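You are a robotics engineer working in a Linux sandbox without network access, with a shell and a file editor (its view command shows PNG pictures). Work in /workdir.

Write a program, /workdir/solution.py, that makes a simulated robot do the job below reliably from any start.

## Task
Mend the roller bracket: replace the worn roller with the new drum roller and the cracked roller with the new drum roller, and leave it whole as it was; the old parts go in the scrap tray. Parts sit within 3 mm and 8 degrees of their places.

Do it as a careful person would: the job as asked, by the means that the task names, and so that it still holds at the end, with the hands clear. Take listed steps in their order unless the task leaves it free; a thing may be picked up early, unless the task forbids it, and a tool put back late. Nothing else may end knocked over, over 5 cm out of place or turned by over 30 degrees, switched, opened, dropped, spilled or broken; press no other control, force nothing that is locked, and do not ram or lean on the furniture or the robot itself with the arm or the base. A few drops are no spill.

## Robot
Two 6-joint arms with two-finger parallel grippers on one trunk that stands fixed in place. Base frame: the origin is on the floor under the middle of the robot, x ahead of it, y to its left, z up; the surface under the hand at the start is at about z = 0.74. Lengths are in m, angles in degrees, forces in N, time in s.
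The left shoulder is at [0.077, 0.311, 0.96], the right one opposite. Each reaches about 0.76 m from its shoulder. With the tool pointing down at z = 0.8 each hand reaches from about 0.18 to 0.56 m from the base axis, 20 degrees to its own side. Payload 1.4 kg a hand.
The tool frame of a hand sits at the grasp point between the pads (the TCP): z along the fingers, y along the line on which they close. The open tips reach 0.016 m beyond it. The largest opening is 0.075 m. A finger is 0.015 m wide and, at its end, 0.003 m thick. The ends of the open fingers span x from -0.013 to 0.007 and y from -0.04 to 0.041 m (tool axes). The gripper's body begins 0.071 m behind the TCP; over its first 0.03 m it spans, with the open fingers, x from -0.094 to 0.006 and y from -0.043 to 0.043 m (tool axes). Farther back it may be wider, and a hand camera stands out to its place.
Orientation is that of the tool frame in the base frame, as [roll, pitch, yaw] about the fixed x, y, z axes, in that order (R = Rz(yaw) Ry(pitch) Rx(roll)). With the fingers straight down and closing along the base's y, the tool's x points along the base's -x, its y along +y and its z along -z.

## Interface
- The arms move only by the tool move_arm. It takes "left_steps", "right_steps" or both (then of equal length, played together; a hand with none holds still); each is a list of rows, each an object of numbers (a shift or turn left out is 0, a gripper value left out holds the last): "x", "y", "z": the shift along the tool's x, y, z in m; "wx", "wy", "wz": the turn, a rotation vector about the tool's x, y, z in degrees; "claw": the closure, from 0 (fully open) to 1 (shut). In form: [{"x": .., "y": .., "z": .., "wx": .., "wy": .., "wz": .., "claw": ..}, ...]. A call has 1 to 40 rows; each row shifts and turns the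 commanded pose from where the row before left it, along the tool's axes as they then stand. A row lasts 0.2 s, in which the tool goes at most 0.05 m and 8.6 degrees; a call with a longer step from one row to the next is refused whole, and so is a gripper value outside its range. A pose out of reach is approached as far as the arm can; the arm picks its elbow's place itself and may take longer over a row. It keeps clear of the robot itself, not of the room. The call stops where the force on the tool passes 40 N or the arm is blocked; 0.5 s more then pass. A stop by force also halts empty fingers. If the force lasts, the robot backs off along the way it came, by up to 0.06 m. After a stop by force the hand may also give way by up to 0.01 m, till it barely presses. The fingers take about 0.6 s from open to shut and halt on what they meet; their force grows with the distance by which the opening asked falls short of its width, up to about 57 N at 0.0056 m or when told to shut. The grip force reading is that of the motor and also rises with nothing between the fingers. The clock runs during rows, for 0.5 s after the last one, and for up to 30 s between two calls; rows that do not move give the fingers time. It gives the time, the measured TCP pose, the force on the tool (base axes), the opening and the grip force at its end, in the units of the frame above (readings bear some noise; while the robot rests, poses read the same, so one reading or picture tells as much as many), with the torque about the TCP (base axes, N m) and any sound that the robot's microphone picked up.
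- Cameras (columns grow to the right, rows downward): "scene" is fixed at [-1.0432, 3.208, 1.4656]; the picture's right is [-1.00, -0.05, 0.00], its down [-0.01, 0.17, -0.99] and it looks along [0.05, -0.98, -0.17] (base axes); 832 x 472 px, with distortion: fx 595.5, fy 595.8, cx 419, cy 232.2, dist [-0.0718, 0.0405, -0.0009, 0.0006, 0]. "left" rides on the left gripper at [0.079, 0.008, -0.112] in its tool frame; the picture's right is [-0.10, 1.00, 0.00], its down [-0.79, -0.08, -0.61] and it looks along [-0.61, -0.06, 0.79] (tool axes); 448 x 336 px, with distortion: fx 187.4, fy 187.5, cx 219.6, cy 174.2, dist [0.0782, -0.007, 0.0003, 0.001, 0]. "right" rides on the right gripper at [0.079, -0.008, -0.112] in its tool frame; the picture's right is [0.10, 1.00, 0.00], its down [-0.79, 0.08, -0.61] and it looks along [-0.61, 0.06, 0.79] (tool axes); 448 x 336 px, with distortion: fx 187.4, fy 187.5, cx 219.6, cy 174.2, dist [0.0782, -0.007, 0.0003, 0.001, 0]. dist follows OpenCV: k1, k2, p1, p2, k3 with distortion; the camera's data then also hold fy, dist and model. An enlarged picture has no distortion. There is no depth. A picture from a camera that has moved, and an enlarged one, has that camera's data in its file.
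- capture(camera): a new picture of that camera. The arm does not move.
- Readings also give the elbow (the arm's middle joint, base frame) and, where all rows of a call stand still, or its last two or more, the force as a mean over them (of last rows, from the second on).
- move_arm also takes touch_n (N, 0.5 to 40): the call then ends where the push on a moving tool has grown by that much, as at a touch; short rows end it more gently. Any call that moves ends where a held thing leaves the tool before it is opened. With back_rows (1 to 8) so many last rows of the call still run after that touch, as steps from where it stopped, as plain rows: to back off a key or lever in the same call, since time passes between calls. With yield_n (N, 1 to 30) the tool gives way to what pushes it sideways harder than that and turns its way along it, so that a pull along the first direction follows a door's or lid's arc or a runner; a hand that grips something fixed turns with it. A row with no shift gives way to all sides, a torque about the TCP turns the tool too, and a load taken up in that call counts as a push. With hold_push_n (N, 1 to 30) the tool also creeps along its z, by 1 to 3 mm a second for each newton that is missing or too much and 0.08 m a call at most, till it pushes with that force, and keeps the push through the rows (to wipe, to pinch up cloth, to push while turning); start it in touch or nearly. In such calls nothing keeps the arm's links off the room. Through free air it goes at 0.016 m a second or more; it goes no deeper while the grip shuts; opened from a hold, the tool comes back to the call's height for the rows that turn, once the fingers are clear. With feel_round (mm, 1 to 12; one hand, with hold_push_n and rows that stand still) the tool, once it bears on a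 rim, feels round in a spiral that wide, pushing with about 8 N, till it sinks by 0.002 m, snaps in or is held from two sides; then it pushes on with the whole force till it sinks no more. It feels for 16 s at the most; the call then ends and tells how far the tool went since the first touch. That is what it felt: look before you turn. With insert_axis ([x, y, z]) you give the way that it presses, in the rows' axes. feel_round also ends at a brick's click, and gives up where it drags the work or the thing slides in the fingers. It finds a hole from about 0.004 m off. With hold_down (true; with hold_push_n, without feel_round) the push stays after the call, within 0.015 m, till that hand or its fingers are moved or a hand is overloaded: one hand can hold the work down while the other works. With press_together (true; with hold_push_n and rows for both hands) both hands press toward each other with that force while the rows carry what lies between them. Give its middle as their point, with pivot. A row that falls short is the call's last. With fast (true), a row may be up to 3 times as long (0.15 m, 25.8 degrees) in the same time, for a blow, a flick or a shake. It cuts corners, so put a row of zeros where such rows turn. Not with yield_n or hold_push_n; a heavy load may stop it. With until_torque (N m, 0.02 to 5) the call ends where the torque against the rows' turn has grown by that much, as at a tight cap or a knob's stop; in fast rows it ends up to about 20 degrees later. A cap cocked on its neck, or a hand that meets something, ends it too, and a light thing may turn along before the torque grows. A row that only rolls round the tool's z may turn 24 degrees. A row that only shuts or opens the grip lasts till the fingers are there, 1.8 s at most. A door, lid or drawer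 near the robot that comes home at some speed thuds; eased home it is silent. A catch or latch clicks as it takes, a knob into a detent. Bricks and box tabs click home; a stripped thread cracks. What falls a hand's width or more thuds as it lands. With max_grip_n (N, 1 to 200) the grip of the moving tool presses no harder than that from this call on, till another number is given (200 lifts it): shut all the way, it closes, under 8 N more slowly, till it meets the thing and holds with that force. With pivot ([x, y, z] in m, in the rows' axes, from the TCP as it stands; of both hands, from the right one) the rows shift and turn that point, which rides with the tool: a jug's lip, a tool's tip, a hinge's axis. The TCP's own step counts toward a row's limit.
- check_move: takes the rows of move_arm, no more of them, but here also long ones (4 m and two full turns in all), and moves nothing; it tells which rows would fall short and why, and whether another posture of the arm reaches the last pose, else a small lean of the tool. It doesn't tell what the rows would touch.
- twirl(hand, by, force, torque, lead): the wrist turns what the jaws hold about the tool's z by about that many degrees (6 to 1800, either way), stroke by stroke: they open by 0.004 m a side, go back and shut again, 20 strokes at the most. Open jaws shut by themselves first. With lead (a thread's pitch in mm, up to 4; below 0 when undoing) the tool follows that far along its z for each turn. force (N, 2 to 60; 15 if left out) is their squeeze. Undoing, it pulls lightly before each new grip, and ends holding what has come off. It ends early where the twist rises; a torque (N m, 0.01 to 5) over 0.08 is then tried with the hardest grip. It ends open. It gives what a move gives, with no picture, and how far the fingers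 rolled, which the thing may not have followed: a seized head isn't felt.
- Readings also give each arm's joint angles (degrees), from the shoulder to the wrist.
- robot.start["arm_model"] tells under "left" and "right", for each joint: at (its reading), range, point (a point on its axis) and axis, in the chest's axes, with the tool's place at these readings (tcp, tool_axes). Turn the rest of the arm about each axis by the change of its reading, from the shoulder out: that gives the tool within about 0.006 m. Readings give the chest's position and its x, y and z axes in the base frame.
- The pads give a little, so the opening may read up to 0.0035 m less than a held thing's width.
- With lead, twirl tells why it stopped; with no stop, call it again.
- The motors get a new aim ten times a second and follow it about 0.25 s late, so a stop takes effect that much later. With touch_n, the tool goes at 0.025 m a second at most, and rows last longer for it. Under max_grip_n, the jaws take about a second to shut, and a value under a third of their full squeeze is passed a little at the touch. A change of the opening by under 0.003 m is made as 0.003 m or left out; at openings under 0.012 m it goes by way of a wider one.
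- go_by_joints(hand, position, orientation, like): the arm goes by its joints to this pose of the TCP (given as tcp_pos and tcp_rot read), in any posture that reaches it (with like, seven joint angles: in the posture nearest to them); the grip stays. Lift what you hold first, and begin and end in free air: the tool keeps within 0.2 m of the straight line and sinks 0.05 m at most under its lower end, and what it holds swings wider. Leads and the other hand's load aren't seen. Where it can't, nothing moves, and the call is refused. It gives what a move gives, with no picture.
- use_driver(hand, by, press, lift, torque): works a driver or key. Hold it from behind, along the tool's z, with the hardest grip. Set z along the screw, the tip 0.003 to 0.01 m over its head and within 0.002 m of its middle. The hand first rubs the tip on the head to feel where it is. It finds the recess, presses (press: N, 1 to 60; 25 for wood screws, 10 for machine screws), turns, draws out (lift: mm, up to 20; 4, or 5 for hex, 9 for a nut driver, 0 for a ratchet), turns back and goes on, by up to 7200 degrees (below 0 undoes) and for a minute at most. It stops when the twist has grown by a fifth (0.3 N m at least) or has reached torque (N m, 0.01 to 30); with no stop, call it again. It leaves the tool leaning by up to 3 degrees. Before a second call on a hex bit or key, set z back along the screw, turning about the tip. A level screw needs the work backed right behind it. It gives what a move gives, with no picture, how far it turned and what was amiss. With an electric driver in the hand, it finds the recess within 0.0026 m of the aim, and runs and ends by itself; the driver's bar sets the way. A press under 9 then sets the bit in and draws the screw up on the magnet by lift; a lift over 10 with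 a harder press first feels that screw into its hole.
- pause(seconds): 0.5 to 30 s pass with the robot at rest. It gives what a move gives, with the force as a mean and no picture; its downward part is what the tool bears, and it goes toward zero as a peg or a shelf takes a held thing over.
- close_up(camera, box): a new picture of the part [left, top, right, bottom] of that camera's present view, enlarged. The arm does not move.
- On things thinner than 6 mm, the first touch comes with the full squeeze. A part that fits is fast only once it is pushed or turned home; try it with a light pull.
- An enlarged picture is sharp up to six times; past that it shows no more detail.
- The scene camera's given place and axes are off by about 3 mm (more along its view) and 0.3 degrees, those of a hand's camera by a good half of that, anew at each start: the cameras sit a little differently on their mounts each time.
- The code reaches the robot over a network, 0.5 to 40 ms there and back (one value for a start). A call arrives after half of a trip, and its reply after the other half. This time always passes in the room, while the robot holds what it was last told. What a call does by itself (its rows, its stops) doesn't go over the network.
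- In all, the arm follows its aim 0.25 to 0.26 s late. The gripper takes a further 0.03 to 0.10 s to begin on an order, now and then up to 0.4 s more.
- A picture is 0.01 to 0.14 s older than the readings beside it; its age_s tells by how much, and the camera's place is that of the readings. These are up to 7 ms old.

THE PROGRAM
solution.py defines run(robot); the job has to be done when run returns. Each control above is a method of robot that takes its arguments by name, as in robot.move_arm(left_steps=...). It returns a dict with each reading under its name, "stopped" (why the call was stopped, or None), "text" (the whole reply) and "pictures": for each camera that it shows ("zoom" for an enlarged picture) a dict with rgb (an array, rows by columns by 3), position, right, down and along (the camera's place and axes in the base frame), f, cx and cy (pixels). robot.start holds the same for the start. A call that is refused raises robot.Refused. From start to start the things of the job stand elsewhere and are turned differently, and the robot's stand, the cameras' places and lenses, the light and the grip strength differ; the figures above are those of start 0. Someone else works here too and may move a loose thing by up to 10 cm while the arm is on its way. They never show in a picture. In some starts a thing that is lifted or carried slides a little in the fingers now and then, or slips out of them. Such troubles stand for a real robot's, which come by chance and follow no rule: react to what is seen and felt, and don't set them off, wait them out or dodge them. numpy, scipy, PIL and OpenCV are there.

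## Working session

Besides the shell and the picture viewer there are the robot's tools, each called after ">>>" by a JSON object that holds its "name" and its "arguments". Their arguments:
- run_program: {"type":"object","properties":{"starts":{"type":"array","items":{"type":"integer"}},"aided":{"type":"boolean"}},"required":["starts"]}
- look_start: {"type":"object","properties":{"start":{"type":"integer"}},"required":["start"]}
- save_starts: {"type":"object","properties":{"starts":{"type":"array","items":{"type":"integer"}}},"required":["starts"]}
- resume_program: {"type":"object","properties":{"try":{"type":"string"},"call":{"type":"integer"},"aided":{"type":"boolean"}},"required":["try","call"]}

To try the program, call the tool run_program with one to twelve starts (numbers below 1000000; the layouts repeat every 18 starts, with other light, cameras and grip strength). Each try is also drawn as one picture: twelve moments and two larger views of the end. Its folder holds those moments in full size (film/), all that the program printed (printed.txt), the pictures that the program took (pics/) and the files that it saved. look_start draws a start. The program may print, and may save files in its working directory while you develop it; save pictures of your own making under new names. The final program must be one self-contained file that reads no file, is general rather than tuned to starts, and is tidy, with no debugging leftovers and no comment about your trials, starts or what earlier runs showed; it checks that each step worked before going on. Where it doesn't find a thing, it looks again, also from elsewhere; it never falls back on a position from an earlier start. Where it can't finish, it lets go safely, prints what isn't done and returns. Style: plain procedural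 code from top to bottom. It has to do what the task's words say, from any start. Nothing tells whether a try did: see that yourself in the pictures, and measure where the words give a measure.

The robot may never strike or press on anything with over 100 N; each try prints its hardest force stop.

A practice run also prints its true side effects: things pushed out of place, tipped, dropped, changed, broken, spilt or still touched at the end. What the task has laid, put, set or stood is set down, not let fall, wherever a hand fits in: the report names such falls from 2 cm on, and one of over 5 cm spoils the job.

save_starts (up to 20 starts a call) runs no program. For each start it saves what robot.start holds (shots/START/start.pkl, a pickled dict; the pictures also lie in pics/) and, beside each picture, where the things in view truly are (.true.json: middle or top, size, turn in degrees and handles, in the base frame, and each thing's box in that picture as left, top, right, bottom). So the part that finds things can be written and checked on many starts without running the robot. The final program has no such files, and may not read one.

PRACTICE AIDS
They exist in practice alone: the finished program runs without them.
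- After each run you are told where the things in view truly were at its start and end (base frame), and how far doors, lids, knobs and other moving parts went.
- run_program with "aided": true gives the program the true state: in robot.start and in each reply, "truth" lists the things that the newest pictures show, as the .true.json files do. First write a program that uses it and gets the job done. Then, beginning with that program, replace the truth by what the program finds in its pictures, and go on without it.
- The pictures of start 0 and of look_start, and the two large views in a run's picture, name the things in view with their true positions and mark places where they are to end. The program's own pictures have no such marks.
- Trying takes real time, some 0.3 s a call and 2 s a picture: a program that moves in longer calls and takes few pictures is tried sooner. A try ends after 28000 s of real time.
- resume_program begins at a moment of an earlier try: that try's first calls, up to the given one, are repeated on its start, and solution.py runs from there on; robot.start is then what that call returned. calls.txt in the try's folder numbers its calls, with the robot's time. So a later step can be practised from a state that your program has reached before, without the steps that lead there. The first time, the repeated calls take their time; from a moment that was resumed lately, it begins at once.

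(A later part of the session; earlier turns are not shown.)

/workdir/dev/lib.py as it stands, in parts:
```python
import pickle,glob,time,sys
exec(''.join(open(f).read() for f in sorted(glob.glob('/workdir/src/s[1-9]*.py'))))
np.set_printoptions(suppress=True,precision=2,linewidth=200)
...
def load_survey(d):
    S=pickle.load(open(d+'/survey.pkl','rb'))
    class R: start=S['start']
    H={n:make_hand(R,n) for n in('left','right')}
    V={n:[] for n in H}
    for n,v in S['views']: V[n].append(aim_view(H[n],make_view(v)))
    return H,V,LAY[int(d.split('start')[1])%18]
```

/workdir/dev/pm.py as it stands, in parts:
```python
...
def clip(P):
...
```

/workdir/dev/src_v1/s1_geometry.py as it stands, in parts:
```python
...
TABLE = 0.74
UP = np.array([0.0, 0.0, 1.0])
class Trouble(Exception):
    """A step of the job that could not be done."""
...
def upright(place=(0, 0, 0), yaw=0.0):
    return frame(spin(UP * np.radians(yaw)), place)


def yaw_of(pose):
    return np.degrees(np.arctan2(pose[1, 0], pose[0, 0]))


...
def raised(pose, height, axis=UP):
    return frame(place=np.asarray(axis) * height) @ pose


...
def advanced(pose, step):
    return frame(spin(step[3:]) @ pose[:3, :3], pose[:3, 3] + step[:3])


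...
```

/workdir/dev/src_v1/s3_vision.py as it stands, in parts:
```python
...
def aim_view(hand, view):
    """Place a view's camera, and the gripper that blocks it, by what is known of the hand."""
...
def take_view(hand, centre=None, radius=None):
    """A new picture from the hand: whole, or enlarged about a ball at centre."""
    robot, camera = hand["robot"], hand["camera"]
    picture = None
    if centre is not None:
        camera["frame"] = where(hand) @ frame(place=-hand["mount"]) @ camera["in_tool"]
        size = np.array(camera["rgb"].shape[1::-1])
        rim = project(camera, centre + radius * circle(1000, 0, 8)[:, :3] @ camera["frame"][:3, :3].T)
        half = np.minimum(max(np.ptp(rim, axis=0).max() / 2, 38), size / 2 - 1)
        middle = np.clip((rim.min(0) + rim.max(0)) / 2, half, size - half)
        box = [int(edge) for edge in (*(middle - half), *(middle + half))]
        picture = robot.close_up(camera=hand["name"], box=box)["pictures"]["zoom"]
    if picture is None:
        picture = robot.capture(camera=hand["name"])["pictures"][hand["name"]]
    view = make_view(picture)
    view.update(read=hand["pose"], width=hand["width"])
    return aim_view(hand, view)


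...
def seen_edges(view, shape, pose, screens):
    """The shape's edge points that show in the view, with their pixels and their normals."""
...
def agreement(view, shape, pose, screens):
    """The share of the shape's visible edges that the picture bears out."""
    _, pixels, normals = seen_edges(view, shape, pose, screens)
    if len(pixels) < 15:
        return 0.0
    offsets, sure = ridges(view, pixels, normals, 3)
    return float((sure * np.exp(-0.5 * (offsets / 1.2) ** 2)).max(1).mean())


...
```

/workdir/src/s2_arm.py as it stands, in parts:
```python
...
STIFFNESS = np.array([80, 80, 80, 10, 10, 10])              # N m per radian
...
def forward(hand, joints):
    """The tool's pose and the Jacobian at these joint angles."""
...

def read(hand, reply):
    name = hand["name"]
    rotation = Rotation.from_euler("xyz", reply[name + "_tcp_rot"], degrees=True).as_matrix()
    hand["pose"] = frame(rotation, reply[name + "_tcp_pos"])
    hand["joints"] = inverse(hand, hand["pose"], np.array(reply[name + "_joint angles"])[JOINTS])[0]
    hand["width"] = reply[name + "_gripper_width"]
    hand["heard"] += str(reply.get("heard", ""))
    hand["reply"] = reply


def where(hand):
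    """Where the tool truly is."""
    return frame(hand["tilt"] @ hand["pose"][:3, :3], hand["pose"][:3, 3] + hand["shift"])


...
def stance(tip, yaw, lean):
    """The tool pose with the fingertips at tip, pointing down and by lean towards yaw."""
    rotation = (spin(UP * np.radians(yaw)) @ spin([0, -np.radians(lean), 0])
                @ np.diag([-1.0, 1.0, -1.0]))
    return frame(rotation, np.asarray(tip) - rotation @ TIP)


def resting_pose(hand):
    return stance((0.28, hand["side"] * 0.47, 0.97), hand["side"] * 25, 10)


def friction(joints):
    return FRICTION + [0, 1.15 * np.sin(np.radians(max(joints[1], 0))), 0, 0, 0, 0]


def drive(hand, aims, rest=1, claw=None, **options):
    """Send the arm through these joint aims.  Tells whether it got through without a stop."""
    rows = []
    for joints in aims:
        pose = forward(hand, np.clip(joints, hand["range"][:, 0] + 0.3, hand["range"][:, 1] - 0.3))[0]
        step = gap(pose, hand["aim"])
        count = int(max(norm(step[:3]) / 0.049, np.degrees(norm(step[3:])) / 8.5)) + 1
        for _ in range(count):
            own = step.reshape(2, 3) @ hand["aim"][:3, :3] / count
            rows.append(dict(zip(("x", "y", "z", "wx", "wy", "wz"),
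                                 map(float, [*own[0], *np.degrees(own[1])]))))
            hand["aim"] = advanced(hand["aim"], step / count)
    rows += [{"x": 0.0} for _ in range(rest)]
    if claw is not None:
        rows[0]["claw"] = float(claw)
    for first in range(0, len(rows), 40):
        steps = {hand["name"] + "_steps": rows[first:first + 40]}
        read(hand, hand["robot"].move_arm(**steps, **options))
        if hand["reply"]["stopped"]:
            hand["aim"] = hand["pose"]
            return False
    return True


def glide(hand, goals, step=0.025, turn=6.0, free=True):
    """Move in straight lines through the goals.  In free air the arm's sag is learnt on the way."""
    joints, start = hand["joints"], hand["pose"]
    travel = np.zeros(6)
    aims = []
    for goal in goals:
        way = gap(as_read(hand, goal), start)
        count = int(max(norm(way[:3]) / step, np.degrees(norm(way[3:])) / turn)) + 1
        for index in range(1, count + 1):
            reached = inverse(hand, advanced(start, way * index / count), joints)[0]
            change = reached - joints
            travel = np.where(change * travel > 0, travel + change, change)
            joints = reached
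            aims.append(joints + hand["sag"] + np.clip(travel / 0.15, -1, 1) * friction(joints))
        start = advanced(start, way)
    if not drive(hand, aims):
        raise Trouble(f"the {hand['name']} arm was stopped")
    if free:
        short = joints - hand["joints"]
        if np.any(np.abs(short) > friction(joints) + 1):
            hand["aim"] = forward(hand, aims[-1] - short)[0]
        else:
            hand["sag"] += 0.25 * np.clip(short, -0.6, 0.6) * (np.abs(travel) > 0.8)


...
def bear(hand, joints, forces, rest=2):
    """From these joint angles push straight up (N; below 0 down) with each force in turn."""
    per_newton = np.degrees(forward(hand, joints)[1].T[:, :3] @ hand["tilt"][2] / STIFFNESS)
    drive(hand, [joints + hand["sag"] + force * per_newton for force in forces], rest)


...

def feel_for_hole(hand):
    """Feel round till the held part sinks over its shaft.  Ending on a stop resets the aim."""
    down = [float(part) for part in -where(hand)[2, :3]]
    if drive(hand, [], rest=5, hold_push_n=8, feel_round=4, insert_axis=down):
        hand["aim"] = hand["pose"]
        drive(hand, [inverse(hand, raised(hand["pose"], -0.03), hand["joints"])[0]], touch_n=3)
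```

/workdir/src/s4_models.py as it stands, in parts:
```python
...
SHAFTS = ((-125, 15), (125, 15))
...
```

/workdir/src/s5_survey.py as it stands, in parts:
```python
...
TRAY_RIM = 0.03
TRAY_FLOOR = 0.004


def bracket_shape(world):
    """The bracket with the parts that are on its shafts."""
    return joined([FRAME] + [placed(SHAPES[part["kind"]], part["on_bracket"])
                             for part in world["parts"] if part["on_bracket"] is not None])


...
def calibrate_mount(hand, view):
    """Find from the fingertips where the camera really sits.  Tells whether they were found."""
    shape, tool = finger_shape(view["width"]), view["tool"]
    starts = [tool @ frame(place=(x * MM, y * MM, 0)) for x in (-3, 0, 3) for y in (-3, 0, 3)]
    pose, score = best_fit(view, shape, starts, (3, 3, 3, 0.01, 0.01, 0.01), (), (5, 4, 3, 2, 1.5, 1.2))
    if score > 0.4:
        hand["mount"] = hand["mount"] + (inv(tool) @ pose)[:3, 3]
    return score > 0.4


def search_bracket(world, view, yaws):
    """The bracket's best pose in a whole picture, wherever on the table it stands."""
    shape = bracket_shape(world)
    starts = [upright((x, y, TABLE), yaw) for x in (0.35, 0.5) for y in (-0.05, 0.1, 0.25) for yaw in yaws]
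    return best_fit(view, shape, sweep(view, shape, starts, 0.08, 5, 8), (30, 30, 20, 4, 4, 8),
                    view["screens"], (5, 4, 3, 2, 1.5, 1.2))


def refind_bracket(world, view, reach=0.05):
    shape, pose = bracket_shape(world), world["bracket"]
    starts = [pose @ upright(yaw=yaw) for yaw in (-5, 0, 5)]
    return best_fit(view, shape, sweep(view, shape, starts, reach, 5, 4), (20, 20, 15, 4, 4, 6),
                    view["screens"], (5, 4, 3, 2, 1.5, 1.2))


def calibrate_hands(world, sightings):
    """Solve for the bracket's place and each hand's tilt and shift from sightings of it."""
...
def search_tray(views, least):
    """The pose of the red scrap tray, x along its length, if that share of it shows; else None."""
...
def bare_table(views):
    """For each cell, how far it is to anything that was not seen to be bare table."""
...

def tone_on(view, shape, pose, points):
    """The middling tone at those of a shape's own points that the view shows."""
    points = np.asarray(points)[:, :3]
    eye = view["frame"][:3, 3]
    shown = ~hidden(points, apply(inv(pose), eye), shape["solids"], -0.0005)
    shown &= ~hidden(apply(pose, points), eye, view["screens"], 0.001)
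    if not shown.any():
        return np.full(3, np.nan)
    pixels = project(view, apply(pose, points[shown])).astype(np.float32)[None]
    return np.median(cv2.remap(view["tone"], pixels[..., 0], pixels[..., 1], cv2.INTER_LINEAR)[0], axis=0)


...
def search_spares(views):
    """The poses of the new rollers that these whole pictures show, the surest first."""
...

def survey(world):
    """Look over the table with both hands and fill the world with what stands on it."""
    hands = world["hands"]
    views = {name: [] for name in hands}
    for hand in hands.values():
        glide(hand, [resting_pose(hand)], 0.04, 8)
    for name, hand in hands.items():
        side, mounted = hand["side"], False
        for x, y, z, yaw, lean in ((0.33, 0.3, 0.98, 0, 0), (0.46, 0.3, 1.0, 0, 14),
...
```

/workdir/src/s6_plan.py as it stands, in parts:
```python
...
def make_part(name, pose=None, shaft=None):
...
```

View /tmp/m1.png

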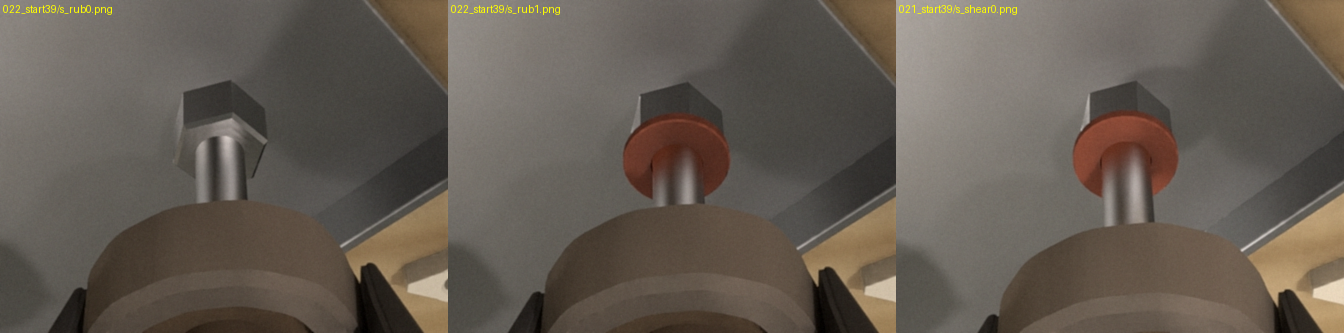

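```bash
cd /workdir/runs/017_start38; grep -E '^#|Trying|Not done' printed.txt | head -24 | cut -c1-120; awk '/^# advance clip 0/{c++} c>=1 && n++<48' printed.txt | cut -c1-175
```

```text
# advance clip aside call 22 real 42 cpu 11
# advance spacer aside call 67 real 303 cpu 14
# advance worn roller tray call 85 real 333 cpu 16
# advance new roller 0 call 114 real 401 cpu 18
# advance spacer 0 call 153 real 526 cpu 21
# advance clip 0 call 185 real 606 cpu 23
Trying again: the clip does not show on its seat.
# recover clip call 238 real 1057 cpu 25
# advance clip 0 call 253 real 1073 cpu 30
Trying again: the clip or its place is out of reach.
# recover clip call 253 real 1073 cpu 30
# advance clip 0 call 267 real 1088 cpu 34
Trying again: the clip or its place is out of reach.
# recover clip call 267 real 1088 cpu 34
# advance clip 0 call 281 real 1103 cpu 39
Trying again: the clip or its place is out of reach.
# recover clip call 281 real 1103 cpu 39
# advance clip 0 call 295 real 1117 cpu 44
Trying again: the clip or its place is out of reach.
# recover clip call 295 real 1117 cpu 44
# advance clip 0 call 309 real 1132 cpu 48
Trying again: the clip or its place is out of reach.
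# recover clip call 309 real 1132 cpu 48
# advance clip 0 call 323 real 1145 cpu 53
# advance clip 0 call 185 real 606 cpu 23
  route left  lean 20
  186 l jaws 46 -> 44.4 moved=[-0.2  0.8 -1.2]
  187 l glide [397.9 217.1 784. ] e=[0.4 0.9 0.9] r=0.1 F=[ 5.6 -1.2 -2.1]
    v188 loose 0.82/141 d=[1.1 0.4 1. ] r=[-0.  -0.1 -0.1]
  189 l glide [399.  217.5 757. ] e=[ 0.2 -1.1  0.8] r=0.3 F=[0.5 0.2 3.5]
    v190 loose 0.75/143 d=[-2.  -0.9 -1.6] r=[ 0.1 -0.1  0.2]
  192 l settle 2 [ 2.2 -0.2  2.4] -> [ 0.8 -0.5  2.2] r=[-0.1  0.3 -0.6] True
  193 l glide [397.  216.6 741.5] e=[-0.1 -0.2 -0.6] r=0.4 F=[0.8 0.8 4.6]
    v194 loose 0.71/142 d=[-0.2 -1.4 -0.6] r=[ 0.  -0.1 -0.4]
  195 l jaws 0 -> 25.5 moved=[ 1.1 -0.5  0.6]
  196 l glide [397.9 216.  760. ] e=[-0.1  0.5 -0.7] r=0.2 F=[-0.4  0.5 -4.3]
    v197 held 0.71/106 d=[-0.7  1.2  0.5] r=[0.5 0.3 0.6]
  198 l glide [465.  143.7 842.9] e=[-0.4 -0.7  0. ] r=0.5 F=[-0.8  0.6  1.3]
    v199 held 0.59/106 d=[ 0.   0.1 -0.6] r=[-0.2 -0.8 -0.2]
    v200 bracket 0.72/586 d=[-1.  -1.2  1.3] r=[-0.1  0.2 -0.2]
  201 l glide [464.8 142.6 821.5] e=[0.9 0.7 1.3] r=0.5 F=[ 0.  -0.4  1.5]
    v202 held 0.61/103 d=[-1.   0.   1.2] r=[0.4 0.3 0.1]
    v203 bracket 0.72/611 d=[ 0.9  0.9 -0.1] r=[-0.  -0.1  0.2]
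  211 l settle 8 [-0.2 -0.2  3.7] -> [-0.6  0.7 -0.2] r=[0.2 0.1 0.1] False
  212 l glide [466.  143.5 808.3] e=[ 1.2 -1.5  6.5] r=0.3 F=[-0.7  0.6  7.3]
  213 l glide [466.  143.5 808.8] e=[ 2.  -0.7  5.7] r=0.4 F=[-0.7 -1.9 10.7]
  214 l jaws 0 -> 25.5 moved=[-0.3 -0.3  1.5] z=75.7
    !! 215 left ['the left tool went since the first touch: [0.0005, 0.0, -0.0008]'] None
    !! 216 left ["stopped in row 1 (left hand): the force on the tool changed by as much as was asked; the commanded pose now lies on the row's line"] None
  217 l glide [474.8 137.9 815.7] e=[0.1 0.3 0.1] r=0.1 F=[-3.1  1.2  0.2]
  218 l glide [474.8 137.9 809.8] e=[ 0.1 -0.2  4.9] r=0.1 F=[-0.7  0.1  8.1]
  219 l jaws 0 -> 25.5 moved=[ 0.1 -0.3  0.9] z=75.4
    !! 220 left ['the left tool went since the first touch: [0.0003, -0.0002, 0.0]'] None
    !! 221 left ["stopped in row 1 (left hand): the force on the tool changed by as much as was asked; the commanded pose now lies on the row's line"] None
  222 l glide [480.  135.8 816.3] e=[0.1 0.1 0.1] r=0.0 F=[-2.2 -0.1  2.5]
  223 l glide [480.  135.8 810.4] e=[ 1.8 -0.5 -1.1] r=0.1 F=[ 0.9 -0.2  3. ]
  224 l glide [480.  135.8 803.3] e=[ 1.7 -0.9  1.3] r=0.2 F=[ 0.2 -0.8  6.9]
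  225 l jaws 0 -> 25.5 moved=[0.6 0.2 0.9] z=65.4
  226 l bear -6 d=[-0.8  0.5 -1.3] L=[-0.7  0.4  5.7] R=[-0.  -0.4  0.1] w=25.5
  227 l bear -10 d=[-1.2  0.8 -1.8] L=[-0.4  0.1  8.9] R=[ 0.3 -0.4 -0. ] w=25.5
  228 l bear -14 d=[-1.8  1.3 -3. ] L=[-1.  -0.5 13.3] R=[ 0.1 -0.1  0.3] w=25.5
  229 l bear -18 d=[-3.   1.7 -4.4] L=[-0.3 -0.9 15.9] R=[-0.1 -0.1 -0.3] w=25.5
  230 l bear -22 d=[-6.   2.5 -6.8] L=[ 0.3 -1.3 21.2] R=[ 0.1 -0.1 -0.1] w=25.5
  231 l bear -26 d=[-6.4  3.  -7.9] L=[-1.1 -0.9 24.1] R=[0.2 0.1 0.3] w=25.5
  232 l bear -30 d=[ -8.2   3.6 -12.7] L=[ 0.6 -1.9 26.1] R=[ 0.1 -0.   0.1] w=25.5
  233 l bear -34 d=[ -8.5   3.7 -13.5] L=[ 1.2 -1.9 29.4] R=[ 0.4 -0.3 -0. ] w=25.5
  234 l bear -38 d=[ -9.1   3.7 -14.6] L=[-0.3 -1.6 31.8] R=[-0.  -0.5  0.1] w=25.5
  235 l bear 0 d=[ 0.4  0.  -1.4] L=[-1.2  0.9  2.5] R=[ 0.  -0.2  0.2] w=25.5
  236 l jaws 46 -> 45.6 moved=[ 0.   0.3 -0.1] z=63.9
  237 l glide [482.8 135.5 835. ] e=[-0.4  0.6 -4. ] r=0.8 F=[-0.9  0.  -3.3]
    v238 bracket 0.58/619 d=[0.9 0.3 2.5] r=[-0.  -0.   0.1]
    v238 onshaft 0.19 d=[ 0.4 -0.2  0.5] r=[ 0.3  0.4 -5.9]
```

```bash
cd /workdir/runs/017_start39; grep -E '^#|Trying|Not done' printed.txt | sed -n 7,24p | cut -c1-120; awk '/^# advance spacer 1/{c++} c>=1 && n++<36' printed.txt | cut -c1-175
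```

```text
# advance clip aside call 211 real 834 cpu 25
Trying again: the fingers missed the clip.
# recover clip call 246 real 1038 cpu 27
# advance clip aside call 253 real 1052 cpu 29
# advance spacer aside call 302 real 1325 cpu 31
# advance cracked roller tray call 321 real 1357 cpu 33
# advance new roller 1 call 341 real 1408 cpu 34
# advance spacer 1 call 381 real 1587 cpu 36
Trying again: the spacer does not show on its seat.
# recover spacer call 423 real 1680 cpu 38
# advance spacer 1 call 439 real 1701 cpu 42
Trying again: the spacer or its place is out of reach.
# recover spacer call 439 real 1702 cpu 43
# advance spacer 1 call 465 real 1726 cpu 48
Trying again: the spacer or its place is out of reach.
# recover spacer call 465 real 1726 cpu 49
# advance spacer 1 call 479 real 1741 cpu 52
Trying again: the spacer or its place is out of reach.
# advance spacer 1 call 381 real 1587 cpu 36
  route right  lean 20
  382 l glide [280. 470. 970.] e=[-0.9  0.3 -1.2] r=0.5 F=[-3.5 -4.6 -1.7]
  383 r jaws 44 -> 43.9 moved=[ 0.8  1.9 -0.2]
  384 r glide [339.5 -58.7 782. ] e=[3.6 9.  6.1] r=1.6 F=[-4.7 -4.1  1.8]
    v385 loose 0.85/105 d=[ 0.5  1.2 -1.3] r=[ 0.  -0.1  0. ]
  386 r glide [340.  -57.6 755. ] e=[6.1 6.3 4.2] r=0.9 F=[-0.3  0.   2.5]
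    v387 loose 0.86/105 d=[ 0.4 -2.7  0.8] r=[ 0.1 -0.4 -0. ]
  395 r settle 8 [5.9 9.2 3.5] -> [1.4 2.2 2.6] r=[-0.7  0.5 -0.2] False
  396 r glide [340.3 -60.3 740.5] e=[5.8 6.6 3.2] r=1.0 F=[0.3 1.2 3.5]
    v397 loose 0.85/106 d=[-0.9  0.3  0.2] r=[ 0.2 -0.3  0. ]
  402 r settle 5 [7.  6.4 2.5] -> [1.8 2.4 0.8] r=[-0.4  0.2  0.2] False
  403 r jaws 0 -> 23.8 moved=[-0.1  0.6  0.3]
  404 r glide [341.1 -56.9 760.1] e=[5.5 4.8 1.8] r=0.9 F=[-0.6 -0.2 -3.9]
    v405 held 0.84/84 d=[-0.4  1.3  0.4] r=[ 0.1 -0.2 -0. ]
  406 r glide [487.6 -72.5 843.4] e=[5.5 3.1 4.2] r=1.2 F=[-9.2 -5.4 -0.5]
    v407 held 0.93/80 d=[ 0.3  0.2 -0.2] r=[ 0.1 -0.4 -0. ]
    v408 bracket 0.75/298 d=[-9.3 -6.3 -0.3] r=[-0.2 -0.4  1.1]
  409 r glide [479.3 -77.2 821.6] e=[3.8 3.1 4. ] r=0.8 F=[0.5 1.4 2.4]
    v410 held 0.92/82 d=[-0.  -0.1 -0.1] r=[ 0.  -0.2 -0. ]
    v411 bracket 0.77/290 d=[-1.9  0.6  0.9] r=[0.3 0.2 0.5]
  412 r settle 1 [4.8 2.3 4.7] -> [-0.5  0.4  1.8] r=[-0.3  0.1 -0.3] True
  413 r glide [478.6 -76.4 809.8] e=[3.9 3.4 5.5] r=0.9 F=[ 1.  -0.4  2.3]
  414 r glide [478.6 -76.4 809.3] e=[4.2 3.3 5.9] r=1.0 F=[-1.6 -0.8  1.6]
  415 r jaws 0 -> 23.8 moved=[-0.5  2.1  0.4] z=73.9
    !! 416 right ['the right tool went since the first touch: [0.0034, 0.0018, -0.0202]', 'stopped in row 5 (right hand): it sank and bears again, or is held from two sides; t
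  417 r glide [494.3 -64.5 795.1] e=[ 0.7 -1.6  0.3] r=0.2 F=[6.1 3.6 1.5]
  418 r glide [494.3 -64.5 789.4] e=[-0.4 -0.4  5.1] r=0.0 F=[2.8 1.5 6.9]
  419 r jaws 0 -> 23.8 moved=[ 1.6 -1.6  0.8] z=53.6
  420 r jaws 0 -> 23.8 moved=[ 0.3 -0.4  0. ] z=53.6
  421 r jaws 44 -> 43.7 moved=[0. 0. 0.] z=53.6
  422 r glide [495.8 -66.9 834.3] e=[-4.2 -2.5 -0.7] r=0.5 F=[-1.2  0.1 -3.2]
    v423 bracket 0.58/331 d=[ 1.3 -0.3  2.1] r=[-0.   0.3 -0.5]
    v423 onshaft 0.35 d=[0.3 0.6 0.5] r=[ 0.5 -0.4 -0. ]
Trying again: the spacer does not show on its seat.
# recover spacer call 423 real 1680 cpu 38
```

```bash
cd /workdir/runs/017_start39; awk '/^# advance clip aside call 211/{c++} c>=1 && n++<40' printed.txt | cut -c1-150 | sed -n '16,40p'; grep -h '!!' ../017_start3*/printed.txt | sed 's/.*\[\(.\)/\1/' | cut -c1-60 | sort | uniq -c | sort -rn | head -5; grep -h -o 'heard.*\|\] [a-z]*$' printed.txt | sort | uniq -c
```

```text
  225 r glide [478.1 -78.7 822. ] e=[ 4.4  6.6 -1.2] r=1.9 F=[0.2 0.4 3. ]
    v226 bracket 0.67/369 d=[-0.3  0.2 -0.3] r=[-0.   0.2 -0. ]
  234 r settle 8 [ 4.4  6.8 -0.7] -> [1.1 2.  2.9] r=[ 0.5  1.  -0.4] False
  235 r glide [478.  -78.4 804.5] e=[ 3.8  4.7 -0.6] r=1.0 F=[ 1.3 -1.   2.2]
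    v236 bracket 0.66/367 d=[-0.5  0.3  0.2] r=[-0.   0.1 -0.1]
  241 r settle 5 [ 4.4  4.8 -1.3] -> [10.5  7.5  7.7] r=[-0.5  2.6 -0.2] False
  242 r jaws 0 -> 0.0 moved=[7.4 5.2 6.1]
  243 l bear 0 d=[ 0.  -0.2 -0.2] L=[-2.   1.4  2.3] R=[-7.5 -4.3 -1.3] w=49.0
  244 l jaws 68 -> 67.9 moved=[-0.1 -0.2  0. ]
  245 l glide [390.1  18.1 845.4] e=[ 2.3 -0.8  1.2] r=0.5 F=[ 0.6 -0.5 -3.7]
  246 l glide [280. 470. 970.] e=[-0.4 -0.3 -1.3] r=0.3 F=[-4.1 -3.6 -2.7]
Trying again: the fingers missed the clip.
# recover clip call 246 real 1038 cpu 27
  247 l jaws 68 -> 67.9 moved=[ 0.4 -1.   0.4]
  248 r jaws 46 -> 46.3 moved=[8.  4.9 9.9]
  249 r glide [504.  -59.9 843.6] e=[6.4 3.3 8.3] r=1.1 F=[-2.9 -1.9 -2.5]
  250 r glide [ 280. -470.  970.] e=[  0.6   3.9 -10.5] r=1.5 F=[-4.4  3.5 -2.5]
  251 l glide [388.8   7.5 940. ] e=[ 0.7 -1.9  0.1] r=0.5 F=[-8.8  6.6 -4.8]
    v252 search_bracket 0.55/726 d=[6.5 3.9 0.5] r=[ 0.4 -0.1 -0.6]
    v253 bracket 0.67/409 d=[ 2.2 -0.6 -0.3] r=[ 0.6 -0.5  0.2]
    v253 onshaft 0.74 d=[-0.5  0.5  0.7] r=[ 0.3 -0.7  0.8]
# advance clip aside call 253 real 1052 cpu 29
  route right  lean 20
  254 l glide [280. 470. 970.] e=[-1.6  0.3 -0.2] r=0.2 F=[-3.4 -4.  -3.1]
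  255 l jaws 68 -> 67.9 moved=[ 0.9 -0.6 -0.1]
     20 "stopped in row 1 (left hand): the force on the tool changed
      6 0.0002, -0.0003, -0.0002]'] None
      6 'heard: pop'] pop
      5 0.0002, -0.0002, -0.0002]'] None
      2 0.0003, -0.0002, 0.0]'] None
      2 heard: pop'] pop
      1 heard: snap', "stopped in row 1 (left hand): the force on the tool changed by as much as was asked; the commanded pose now lies on the row's line"] snap
```

```bash
cd /workdir/runs/017_start39; grep -E '^  [0-9]+ r |!!' printed.txt | cut -c1-330 | awk '$1+0<232 || $1=="!!"' | head -32
```

```text
  2 r glide [ 280. -470.  970.] e=[-1.  -4.   0.6] r=0.5 F=[-3.8  3.3 -2.3]
  13 r glide [ 330. -300.  980.] e=[-1.7  4.1 -2. ] r=0.7 F=[-6.  -0.4 -4.2]
  16 r glide [ 460. -300. 1000.] e=[ 0.8 -1.4 -2.6] r=0.3 F=[-6.5  0.7 -3.6]
  18 r glide [ 350. -120. 1020.] e=[-3.9  1.4 -0.6] r=0.6 F=[-4.6 -3.5 -5.4]
  20 r glide [330. -80. 970.] e=[-2.  -0.8 -0.6] r=0.7 F=[-4.9 -5.  -4.4]
  22 r glide [ 280. -470.  970.] e=[-0.4 -4.4  0.7] r=0.6 F=[-4.2  3.4 -2.5]
  23 r jaws 68 -> 68.0 moved=[-0.2  0.3  0. ]
  24 r glide [391.5  14.1 849. ] e=[-1.4  1.3  1.9] r=0.1 F=[-5.3 -4.3  0.1]
  26 r glide [386.   14.1 822. ] e=[ 1.2 -0.4  1.3] r=0.5 F=[-0.9  0.2  3. ]
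  28 r glide [387.2  12.1 774.5] e=[-0.4 -0.3  0.1] r=0.2 F=[1.1 1.4 3.2]
  30 r jaws 0 -> 48.4 moved=[0.2 0.4 0.3]
  31 r bear -32 d=[ -7.3  -9.  -11.1] L=[-2.2 -2.6 -2.1] R=[ 2.9  0.6 25.6] w=48.4
    !! 48 left ['heard: pop'] pop
  50 r bear 0 d=[-0.1  0.1 -0.1] L=[-0.5  0.7 -3.6] R=[-1.4 -0.7  1.9] w=48.4
  51 r jaws 68 -> 68.6 moved=[0. 0. 0.]
  52 r glide [387.   12.4 844.9] e=[-0.2 -0.6 -1.2] r=0.2 F=[-0.6 -0.3 -4.1]
  53 r glide [ 280. -470.  970.] e=[ 1.1 -1.6  1. ] r=0.5 F=[-3.   3.  -1.8]
  84 r jaws 75 -> 75.1 moved=[-0.3  0.7  0.8]
  85 r glide [352.5 133.8 849. ] e=[-1.8 -1.8 -1.4] r=0.2 F=[ -7.7 -11.6  -1.5]
  87 r glide [347.8 134.1 822. ] e=[ 0.7 -1.2 -0.3] r=0.9 F=[0.4 0.4 2.5]
  89 r glide [349.5 133.4 769.5] e=[-2.  -1.5 -2. ] r=0.6 F=[-0.9 -1.2  2.9]
  94 r settle 4 [-0.5 -2.5 -2.8] -> [-0.1 -1.5 -1. ] r=[0.4 0.1 0.2] True
  95 r jaws 0 -> 56.0 moved=[ 0.5 -0.8 -1.1]
  96 r glide [348.3 132.1 838.9] e=[-1.9 -4.1 -7.1] r=1.2 F=[-1.  -0.6 -4.7]
  98 r glide [ 572.1 -248.2  820.4] e=[-1.9 -1.8 -5.1] r=1.1 F=[-0.4  0.1  2.5]
  100 r glide [ 562.6 -249.5  775.4] e=[-2.9 -2.1 -4. ] r=0.7 F=[1.  0.5 2.1]
  102 r glide [ 562.6 -249.8  752. ] e=[-3.   0.7 -1.2] r=0.7 F=[ 1.6 -1.2  3. ]
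  103 r glide [ 562.6 -249.8  744.8] e=[-2.4 -1.8  5.5] r=0.7 F=[-6.4  0.1  5.4]
  104 r jaws 0 -> 56.0 moved=[0.6 0.1 0.7] z=4.9
  105 r jaws 75 -> 75.1 moved=[-0.1  0.1  0. ] z=4.0
  106 r glide [ 560.6 -251.4  804.1] e=[-0.8 -0.3 -2.4] r=0.2 F=[-0.2  0.2 -3.1]
  108 r glide [ 280. -470.  970.] e=[ 0.3 -1.2 -0.2] r=0.3 F=[ 1.1  0.6 -3.4]
```

```bash
cd /workdir/runs/017_start39; grep -E '^  [0-9]+ r |!!' printed.txt | cut -c1-400 | sed -n '33,42p'; grep -h '!!' ../017_start37/printed.txt | head -1; grep -h -o "stopped in row.*" ../01[2-6]*/printed.txt ../00*/printed.txt | cut -c1-260 | sed 's/row [0-9]*/row N/' | sort | uniq -c | sort -rn | head; grep -l go_by_joints ../*/calls.txt
```

```text
    !! 202 left ['the left tool went since the first touch: [0.0003, 0.0, -0.0005]'] None
    !! 203 left ['heard: snap', "stopped in row 1 (left hand): the force on the tool changed by as much as was asked; the commanded pose now lies on the row's line"] snap
  222 r jaws 46 -> 46.1 moved=[1.4 1.2 0.3]
  223 r glide [473.3 -84.1 849. ] e=[ 1.6  7.6 -4.1] r=1.7 F=[-7.9 -5.2 -1.3]
  225 r glide [478.1 -78.7 822. ] e=[ 4.4  6.6 -1.2] r=1.9 F=[0.2 0.4 3. ]
  234 r settle 8 [ 4.4  6.8 -0.7] -> [1.1 2.  2.9] r=[ 0.5  1.  -0.4] False
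  235 r glide [478.  -78.4 804.5] e=[ 3.8  4.7 -0.6] r=1.0 F=[ 1.3 -1.   2.2]
  241 r settle 5 [ 4.4  4.8 -1.3] -> [10.5  7.5  7.7] r=[-0.5  2.6 -0.2] False
  242 r jaws 0 -> 0.0 moved=[7.4 5.2 6.1]
  248 r jaws 46 -> 46.3 moved=[8.  4.9 9.9]
    !! 51 left ['heard: pop'] pop
      1 stopped in row N (left hand): it sank and bears again, or is held from two sides; the commanded pose is now the measured one'] stopped in row 5 (left hand): it sank and bears again, or is held from two sides; the commanded pose is now the measured one
../009_start0/calls.txt
```

```bash
cd /workdir/runs/009_start0; grep -n -B3 -A6 go_by_joints solution.py | tail -40 | cut -c1-220; grep -n -B1 -A1 go_by calls.txt | head; grep -n -i -A3 'gbj\|by_joints\|joints' printed.txt | head -20 | cut -c1-250
```

```text
280-    for z in (0.85,0.8,0.78,0.77): glide(L,[frame(tool(0,15),[0.3,0.3,z])]); show(0)
281-    print(robot.check_move(left_steps=[{'z':0.02}]))
282-    glide(L,[frame(tool(0,15),[0.3,0.3,0.85])]); show(0)
283:    r=robot.go_by_joints(hand='left',position=[0.36,0.16,0.85],orientation=[float(x) for x in Rot.from_matrix(tool(0,20)).as_euler('xyz',degrees=True)]); note(L,r); L['aim']=frame(tool(0,20),[0.36,0.16,0.85]); show(0
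284-    for z in (0.8,0.78,0.77,0.76): glide(L,[frame(tool(0,20),[0.36,0.16,z])],0.01); show(0)
285-    T=frame(tool(0,20),[0.36,0.16,0.75]); glide(L,[T],0.004); q0=L['q'].copy(); J=fk(L,q0,True)[1]
286-    for F in (3,6,9,12,15,20,25,30,20,10,0):
287-        c=q0+L['bias']+np.degrees(J[2]*-F/np.array([80,80,80,10,10,10]))
288-        drive(L,[c],rest=3); print(F,L['pose'][:3,3]*1000,'c-q',c-L['q'],'q',L['q']-q0,L['force'],L['reply']['left_moment'],'tau',J.T@np.r_[L['force'],L['reply']['left_moment']])
289-    glide(L,[frame(tool(0,20),[0.36,0.16,0.85])]); show(0)
7-7 8.5 s move_arm
8:8 9.5 s go_by_joints
9-9 11.5 s move_arm
1:aim [298.3  298.97 843.71] at [301.1 299.3 850.9] [  0.19  -3.26 137.87  30.39  90.02   0.06] [ 0.5 -0.6  2.3] ['stopped', 'text', 'time', "left joints allow a turn about the tool's z of", 'pictures'] []
2:aim [296.18 301.95 793.76] at [297.9 300.1 799.9] [  0.07   4.75 144.48  15.87  90.11   0.04] [-0.5 -1.   3.7] ['stopped', 'text', 'time', "left joints allow a turn about the tool's z of", 'pictures'] []
3:aim [295.84 298.8  773.77] at [296.9 299.5 779. ] [  0.07   9.47 145.96  10.17  89.91   0.05] [ 0.7 -1.5  2.7] ['stopped', 'text', 'time', "left joints allow a turn about the tool's z of", 'pictures'] []
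4:aim [296.15 302.92 763.99] at [298.8 299.8 769.8] [  0.07  11.63 146.65   6.82  90.01   0.05] [ 0.8 -0.2  2.4] ['stopped', 'text', 'time', "left joints allow a turn about the tool's z of", 'pictures'] []
5-{'stopped': None, 'text': 'every row is in reach', 'every row is in reach': '', 'pictures': {}}
6:aim [305.35 300.9  858.89] at [304.2 299.6 852.9] [  0.12  -3.56 137.69  30.06  90.02   0.09] [ 0.3 -0.5 -3.9] ['stopped', 'text', 'time', "left joints allow a turn about the tool's z of", 'pictures'] []
7-aim [360. 160. 850.] at [350.7 160.2 849.7] [ 26.19  11.34 122.65  28.72  96.7   22.35] [-3.9  2.1  0.4] ['stopped', 'text', 'time', 'pictures'] []
8:aim [357.42 164.38 790.32] at [358.2 160.7 797.1] [ 26.39  19.53 126.57  16.42  99.02  25.06] [-0.8 -0.2  2.9] ['stopped', 'text', 'time', "left joints allow a turn about the tool's z of", 'pictures'] []
9:aim [355.51 162.4  770.73] at [360.4 159.2 778.2] [ 26.25  22.91 127.46  11.84  98.59  24.98] [ 0.8 -0.7  3.3] ['stopped', 'text', 'time', "left joints allow a turn about the tool's z of", 'pictures'] []
10:aim [356.28 165.36 761.32] at [359.4 160.4 769.5] [ 26.24  24.2  128.31   9.64  98.72  24.68] [ 0.4 -1.   3.4] ['stopped', 'text', 'time', "left joints allow a turn about the tool's z of", 'pictures'] []
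11:aim [354.87 161.84 751.3 ] at [356.8 161.1 760.2] [ 26.26  25.52 129.35   7.35  98.63  24.81] [-1.4 -0.4  6.2] ['stopped', 'text', 'time', "left joints allow a turn about the tool's z of", 'pictures'] []
12-3 [356.8 160.8 760.6] c-q [-0.27  0.83  0.52 -0.3  -0.15 -0.09] q [ 0.13 -0.29 -0.05  0.4  -0.12  0.03] [-0.73 -0.71  6.93] [0.09, 0.07, -0.03] tau [ 0.34 -1.96 -1.08 -0.06 -0.07 -0.03]
13-6 [356.3 160.4 760.1] c-q [-0.31  1.42  0.9   0.35 -0.15 -0.12] q [ 0.16 -0.22 -0.02  0.34 -0.25  0.07] [-0.2  -0.51  7.39] [0.06, 0.04, 0.01] tau [ 0.17 -2.22 -1.38 -0.21 -0.    0.01]
14-9 [356.  160.4 759.5] c-q [-0.31  1.97  1.32  0.99 -0.2  -0.03] q [ 0.16 -0.1  -0.02  0.31 -0.32 -0.01] [-0.35 -0.3   8.81] [0.07, 0.09, -0.01] tau [ 0.15 -2.57 -1.51 -0.15  0.01 -0.02]
--
23:aim [365.39 159.17 861.2 ] at [362.5 159.5 850. ] [ 26.1   12.38 121.52  27.54  98.63  24.63] [-0.5 -1.2 -2.2] ['stopped', 'text', 'time', "left joints allow a turn about the tool's z of", 'pictures'] []
```

```bash
cd /workdir; cp -r src dev/src_v2; python3 - <<'EOF'
import re
def sub(path, old, new, count=1):
    s=open(path).read()
    assert s.count(old)>=1, (path, old[:60])
    open(path,'w').write(s.replace(old,new,count))
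A='src/s2_arm.py'
sub(A,'''def read(hand, reply):''','''def ask(hand, control, **arguments):
    try:
        return getattr(hand["robot"], control)(**arguments)
    except hand["robot"].Refused as refusal:
        raise Trouble(f"{control} was refused ({refusal})") from refusal


def read(hand, reply):''')
sub(A,'''def drive(hand, aims, rest=1, claw=None, **options):
    """Send the arm through these joint aims.  Tells whether it got through without a stop."""''','''def strain_lead(hand, joints, force):
    """The lead in each joint with which the tool pushes with this force (N, base axes)."""
    return np.degrees(force @ hand["tilt"] @ forward(hand, joints)[1][:3] / STIFFNESS)


def drive(hand, aims, rest=1, claw=None):
    """Send the arm through these joint aims."""'''.replace('strain_lead','push_lead'))
sub(A,'''        steps = {hand["name"] + "_steps": rows[first:first + 40]}
        read(hand, hand["robot"].move_arm(**steps, **options))
        if hand["reply"]["stopped"]:
            hand["aim"] = hand["pose"]
            return False
    return True


def glide(hand, goals, step=0.025, turn=6.0, free=True):
    """Move in straight lines through the goals.  In free air the arm's sag is learnt on the way."""''','''        read(hand, ask(hand, "move_arm", **{hand["name"] + "_steps": rows[first:first + 40]}))
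        if hand["reply"]["stopped"]:
            hand["aim"] = hand["pose"]
            raise Trouble(f"the {hand['name']} arm was stopped ({hand['reply']['stopped']})")


def reset_aim(hand):
    """Command the pose that the hand has in free air: a stop leaves both arms' commands unsure."""
    name, pose, reply = hand["name"], hand["pose"], hand["reply"]
    read(hand, ask(hand, "go_by_joints", hand=name, position=list(reply[name + "_tcp_pos"]),
                   orientation=list(reply[name + "_tcp_rot"]), like=list(reply[name + "_joint angles"])))
    hand["aim"] = pose


def glide(hand, goals, step=0.025, turn=6.0, free=True, pushes=None):
    """Move in straight lines through the goals, on the way to each with its push, if there are
    any.  In free air the arm's sag is learnt on the way."""''')
sub(A,'def ask(hand, control, **arguments):','def ask(hand, control, /, **arguments):')
sub(A,'''    for goal in goals:
        way = gap''','''    for goal, push in zip(goals, pushes or np.zeros((len(goals), 3))):
        way = gap''')
sub(A,'''            aims.append(joints + hand["sag"] + np.clip(travel / 0.15, -1, 1) * friction(joints))
        start = advanced(start, way)
    if not drive(hand, aims):
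        raise Trouble(f"the {hand['name']} arm was stopped")
''','''            aims.append(joints + hand["sag"] + push_lead(hand, joints, push)
                        + np.clip(travel / 0.15, -1, 1) * friction(joints))
        start = advanced(start, way)
    drive(hand, aims)
''')
sub(A,'''    per_newton = np.degrees(forward(hand, joints)[1].T[:, :3] @ hand["tilt"][2] / STIFFNESS)
    drive(hand, [joints + hand["sag"] + force * per_newton for force in forces], rest)''','''    drive(hand, [joints + hand["sag"] + push_lead(hand, joints, UP * force) for force in forces], rest)''')
s=open(A).read(); i=s.index('def feel_for_hole')
open(A,'w').write(s[:i]+'''def stir(hand, middle, radius, force):
    """Move the tool in a spiral about middle while it bears down with force."""
    goals = [raised(middle, radius * min(1, (index + 3) / 15), level(30 * index)) for index in range(26)]
    glide(hand, goals + [middle], free=False, pushes=[-force * UP] * 27)


''')
G='src/s1_geometry.py'
sub(G,'''def yaw_of(pose):''','''def level(yaw):
    """The level direction at this yaw."""
    return upright(yaw=yaw)[:3, 0]


def yaw_of(pose):''')
V='src/s3_vision.py'
sub(V,'''    robot, camera = hand["robot"], hand["camera"]
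    picture = None
    if centre is not None:''','''    camera = hand["camera"]
    if centre is None:
        picture = ask(hand, "capture", camera=hand["name"])["pictures"][hand["name"]]
    else:''')
sub(V,'''        picture = robot.close_up(camera=hand["name"], box=box)["pictures"]["zoom"]
    if picture is None:
        picture = robot.capture(camera=hand["name"])["pictures"][hand["name"]]
''','''        picture = ask(hand, "close_up", camera=hand["name"], box=box)["pictures"]["zoom"]
''')
sub(V,'''    """The share of the shape's visible edges that the picture bears out."""''','''    """The share of the shape's visible edges that the picture bears out; less if only few show."""''')
sub(V,'''.max(1).mean())''','''.max(1).sum() / max(len(pixels), 55))''')
EOF
grep -n "level" src/s6_plan.py src/s7_handle.py | head -20
```

```text
src/s6_plan.py:229:    """Go to goal by way of the lowest level at which the hand and its load clear everything."""
src/s6_plan.py:232:    level = min(start[2, 3], goal[2, 3])
src/s6_plan.py:234:        ends = [raised(pose, max(0, level - pose[2, 3])) for pose in (start, goal)]
src/s6_plan.py:246:        level += 0.01
src/s7_handle.py:3:def adopt(hand, pose, height, level):
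src/s7_handle.py:6:    if level:
```

```bash
cd /workdir; cat > dev/ed.py <<'EOF'
def sub(path, old, new, count=1):
    path='/workdir/src/'+path
    s=open(path).read()
    assert s.count(old)>=1, (path, old[:70])
    open(path,'w').write(s.replace(old,new,count))
def setfn(path, name, text):
    """replace a whole top-level function"""
    import re
    path='/workdir/src/'+path
    s=open(path).read()
    m=re.search(r'^def '+name+r'\(.*?(?=^\S|\Z)', s, re.S|re.M)
    i=m.start(); m2=re.search(r'\n\n\n(?=\S)|\n*\Z', s[i:]); j=i+m2.start()
    open(path,'w').write(s[:i]+text.strip('\n')+s[j:])
G,A,V,M,S,P,H,J=['s1_geometry.py','s2_arm.py','s3_vision.py','s4_models.py','s5_survey.py','s6_plan.py','s7_handle.py','s8_job.py']
EOF
cd dev; python3 - <<'EOF'
from ed import *
sub(G,'def level(yaw):','def bearing(yaw):')
sub(A,'level(30 * index)','bearing(30 * index)')

# survey
sub(S,'''def tone_on(view, shape, pose, points):''','''def tone_on(view, shape, pose, points, screens=()):''')
sub(S,'''eye, view["screens"], 0.001)''','''eye, [*view["screens"], *screens], 0.001)''')
s=open('/workdir/src/'+S).read(); i=s.index('def survey(world):')
open('/workdir/src/'+S,'w').write(s[:i]+'''def look_over(hand, stances):
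    """Whole pictures of the table from these stances on the hand's own side."""
    views, side = [], hand["side"]
    for x, y, z, yaw, lean in stances:
        glide(hand, [stance((x, side * y, z), side * yaw, lean)], 0.04, 8)
        if not hand["mount"].any():
            calibrate_mount(hand, take_view(hand, where(hand)[:3, 3], 0.055))
        views.append((hand, take_view(hand)))
    glide(hand, [resting_pose(hand)], 0.04, 8)
    return views


def take_stock(world, views):
    """Fill the world with what the pictures show.  Tells what is still missing, if anything."""
    for hand, view in views:
        aim_view(hand, view)
    pose, score = None, 0
    for _, view in sorted(views, key=lambda entry: abs(entry[1]["frame"][1, 3])):
        if score < 0.5:
            pose, score = max((pose, score), search_bracket(world, view, range(0, 360, 8)),
                              key=lambda entry: entry[1])
    if score < 0.42:
        return "the bracket"
    world["bracket"] = upright((*pose[:2, 3], TABLE), yaw_of(pose))
    sightings = []
    for hand, view in views:
        pose, score = refind_bracket(world, view)
        if score > 0.38 and len(seen_edges(view, bracket_shape(world), pose, view["screens"])[0]) > 400:
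            sightings.append((hand, view, pose))
    calibrate_hands(world, sightings)

    views = [aim_view(hand, view) for hand, view in views]
    world["bare"] = bare_table(views)
    world["tray"] = search_tray(views, 0.5)
    spares = search_spares(views)[:len(SHAFTS)]
    if world["tray"] is None:
        return "the scrap tray"
    if len(spares) < len(SHAFTS):
        return "a new roller"
    world["parts"] += [make_part("new roller", upright((*pose[:2, 3], TABLE + TRAY_FLOOR))) for pose in spares]
    return None


def survey(world):
    """Look over the table with both hands, from more places if something is not found."""
    hands, views = world["hands"].values(), []
    for hand in hands:
        glide(hand, [resting_pose(hand)], 0.04, 8)
    for stances in SURVEYS:
        for hand in hands:
            views += look_over(hand, stances)
        missing = take_stock(world, views)
        if missing is None:
            return
    raise Trouble(f"{missing} was not found")


''')
sub(S,'''TRAY_FLOOR = 0.004
''','''TRAY_FLOOR = 0.004
# Where the left hand looks from (x, y, z, yaw, lean); the right hand mirrors it.
SURVEYS = (((0.33, 0.3, 0.98, 0, 0), (0.46, 0.3, 1.0, 0, 14), (0.35, 0.12, 1.02, -10, 11), (0.33, 0.08, 0.97, -20, 0)),
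           ((0.42, 0.42, 0.94, 15, 10), (0.52, 0.3, 0.93, 0, 18), (0.48, 0.15, 0.94, -20, 15), (0.4, 0.02, 0.96, -35, 10)))
''')
sub(S,'''    """Find from the fingertips where the camera really sits.  Tells whether they were found."""''','''    """Find from the fingertips, if they show well, where the camera really sits."""''')
sub(S,'''        hand["mount"] = hand["mount"] + (inv(tool) @ pose)[:3, 3]
    return score > 0.4''','''        hand["mount"] = (inv(tool) @ pose)[:3, 3]''')
EOF
cd /workdir; cat > /tmp/t1.py <<'EOF'
exec(open('/workdir/dev/lib.py').read())
for d in sorted(glob.glob('/workdir/runs/011_*')):
    H,V,lay=load_survey(d)
    world=dict(hands=H,bracket=None,tray=None,bare=None,parts=[])
    for shaft,old in enumerate(["worn roller","cracked roller"]): world["parts"] += [make_part(name, shaft=shaft) for name in ("clip", "spacer", old)]
    t=time.time(); m=take_stock(world,[(H[n],v) for n in V for v in V[n]])
    if d.endswith('18'): print(lay)
    print(d[-7:],m,round(time.time()-t),world['bracket'][:2,3]*1000,round(yaw_of(world['bracket'])),world['tray'][:2,3]*1000,round(yaw_of(world['tray'])),[p['pose'][:2,3]*1000 for p in world['parts'][6:]])
EOF
python3 /tmp/t1.py
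```

```text
[{'name': 'roller bracket', 'centre': [0.467, 0.048, 0.777], 'size': [0.34, 0.125, 0.074], 'yaw': -107.0, 'tilt': 0, 'foot_top_z': [0.74, 0.814], 'box': [-24, 174, 127, 233]}, {'name': 'drum roller', 'centre': [0.448, 0.305, 0.761], 'size': [0.058, 0.058, 0.034], 'yaw': -90.0, 'tilt': 0, 'foot_top_z': [0.744, 0.778]}, {'name': 'brass spacer', 'centre': [0.518, 0.163, 0.798], 'size': [0.025, 0.024, 0.007], 'yaw': -107.0, 'tilt': 0, 'foot_top_z': [0.795, 0.802]}, {'name': 'idler pulley', 'centre': [0.453, 0.052, 0.778], 'size': [0.05, 0.048, 0.034], 'yaw': -107.0, 'tilt': 0, 'foot_top_z': [0.761, 0.795], 'box': [23, 194, 60, 220]}, {'name': 'brass spacer', 'centre': [0.453, 0.052, 0.798], 'size': [0.025, 0.024, 0.007], 'yaw': -107.0, 'tilt': 0, 'foot_top_z': [0.795, 0.802], 'box': [26, 209, 43, 220]}, {'name': 'drum roller', 'centre': [0.542, 0.305, 0.761], 'size': [0.058, 0.058, 0.034], 'yaw': -90.0, 'tilt': 0, 'foot_top_z': [0.744, 0.778], 'box': [176, 213, 184, 232]}, {'name': 'brass spacer', 'centre': [0.445, -0.076, 0.798], 'size': [0.025, 0.024, 0.007], 'yaw': -107.0, 'tilt': 0, 'foot_top_z': [0.795, 0.802]}, {'name': 'roller clip', 'centre': [0.521, 0.162, 0.807], 'size': [0.031, 0.027, 0.009], 'yaw': -107.0, 'tilt': 0, 'foot_top_z': [0.803, 0.812]}, {'name': 'roller clip', 'centre': [0.456, 0.051, 0.807], 'size': [0.031, 0.027, 0.009], 'yaw': -107.0, 'tilt': 0, 'foot_top_z': [0.803, 0.812], 'box': [17, 211, 40, 225]}, {'name': 'roller clip', 'centre': [0.448, -0.077, 0.807], 'size': [0.031, 0.027, 0.009], 'yaw': -107.0, 'tilt': 0, 'foot_top_z': [0.803, 0.812]}, {'name': 'worn roller', 'centre': [0.518, 0.163, 0.778], 'size': [0.058, 0.058, 0.034], 'yaw': -107.0, 'tilt': 0, 'foot_top_z': [0.761, 0.795], 'box': [91, 213, 111, 229]}, {'name': 'cracked roller',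 'centre': [0.445, -0.076, 0.778], 'size': [0.058, 0.058, 0.034], 'yaw': -107.0, 'tilt': 0, 'foot_top_z': [0.761, 0.795], 'box': [-24, 196, 0, 221]}, {'name': 'scrap', 'top': [0.5, -0.235, 0.744], 'size': [0.142, 0.202], 'yaw': -89.0}, {'name': 'scrap tray', 'centre': [0.5, -0.235, 0.755], 'size': [0.15, 0.21, 0.03], 'yaw': -89.0, 'tilt': 0, 'foot_top_z': [0.74, 0.77], 'box': [-25, 221, 7, 255]}, {'name': 'spares tray', 'centre': [0.495, 0.305, 0.746], 'size': [0.12, 0.21, 0.012], 'yaw': -90.0, 'tilt': 0, 'foot_top_z': [0.74, 0.752], 'box': [129, 165, 199, 235]}, {'name': 'folded blue t-shirt', 'centre': [0.384, 0.479, 0.613], 'size': [0.163, 0.178, 0.02], 'yaw': -89.0, 'tilt': 0, 'foot_top_z': [0.601, 0.625]}]
start18 None 11 [470.36  40.72] -109 [ 495. -245.] -3 [array([464.69, 312.69]), array([554.39, 300.43])]
start19 None 15 [482.27 137.63] -114 [ 615. -170.] -6 [array([641.61, 396.54]), array([557.98, 411.54])]
start20 None 11 [477.3   26.45] -79 [ 595. -255.] 3 [array([550.21, 315.5 ]), array([644.27, 321.12])]
start22 None 10 [476.48 107.59] -40 [ 590. -250.] -3 [array([655.44, 359.07]), array([569.69, 355.13])]
start23 None 10 [394.34  43.96] -125 [ 520. -285.] 3 [array([458.17, 298.23]), array([555.41, 310.11])]
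start24 None 11 [469.59  36.79] -95 [ 490. -245.] 9 [array([461.42, 318.84]), array([551.46, 311.16])]
start26 None 10 [420.76 -36.64] -93 [ 495. -295.] -3 [array([552.14, 254.25]), array([444.26, 232.65])]
start27 None 10 [412.61 101.48] -85 [ 545. -195.] 9 [array([588.19, 359.9 ]), array([493.97, 359.65])]
start28 None 15 [458.34 203.09] -99 [ 500. -120.] -6 [array([440.93, 451.8 ]), array([536.39, 460.47])]
start33 None 10 [410.88  19.68] -86 [ 490. -245.] -3 [array([449.21, 302.05]), array([544.39, 301.88])]
start34 None 10 [426.76  99.41] -67 [ 500. -195.] -3 [array([535.79, 359.9 ]), array([442.07, 362.89])]
start35 None 10 [450.39  77.29] -118 [ 490. -235.] 3 [array([462.36, 335.19]), array([557.89, 340.08])]
```

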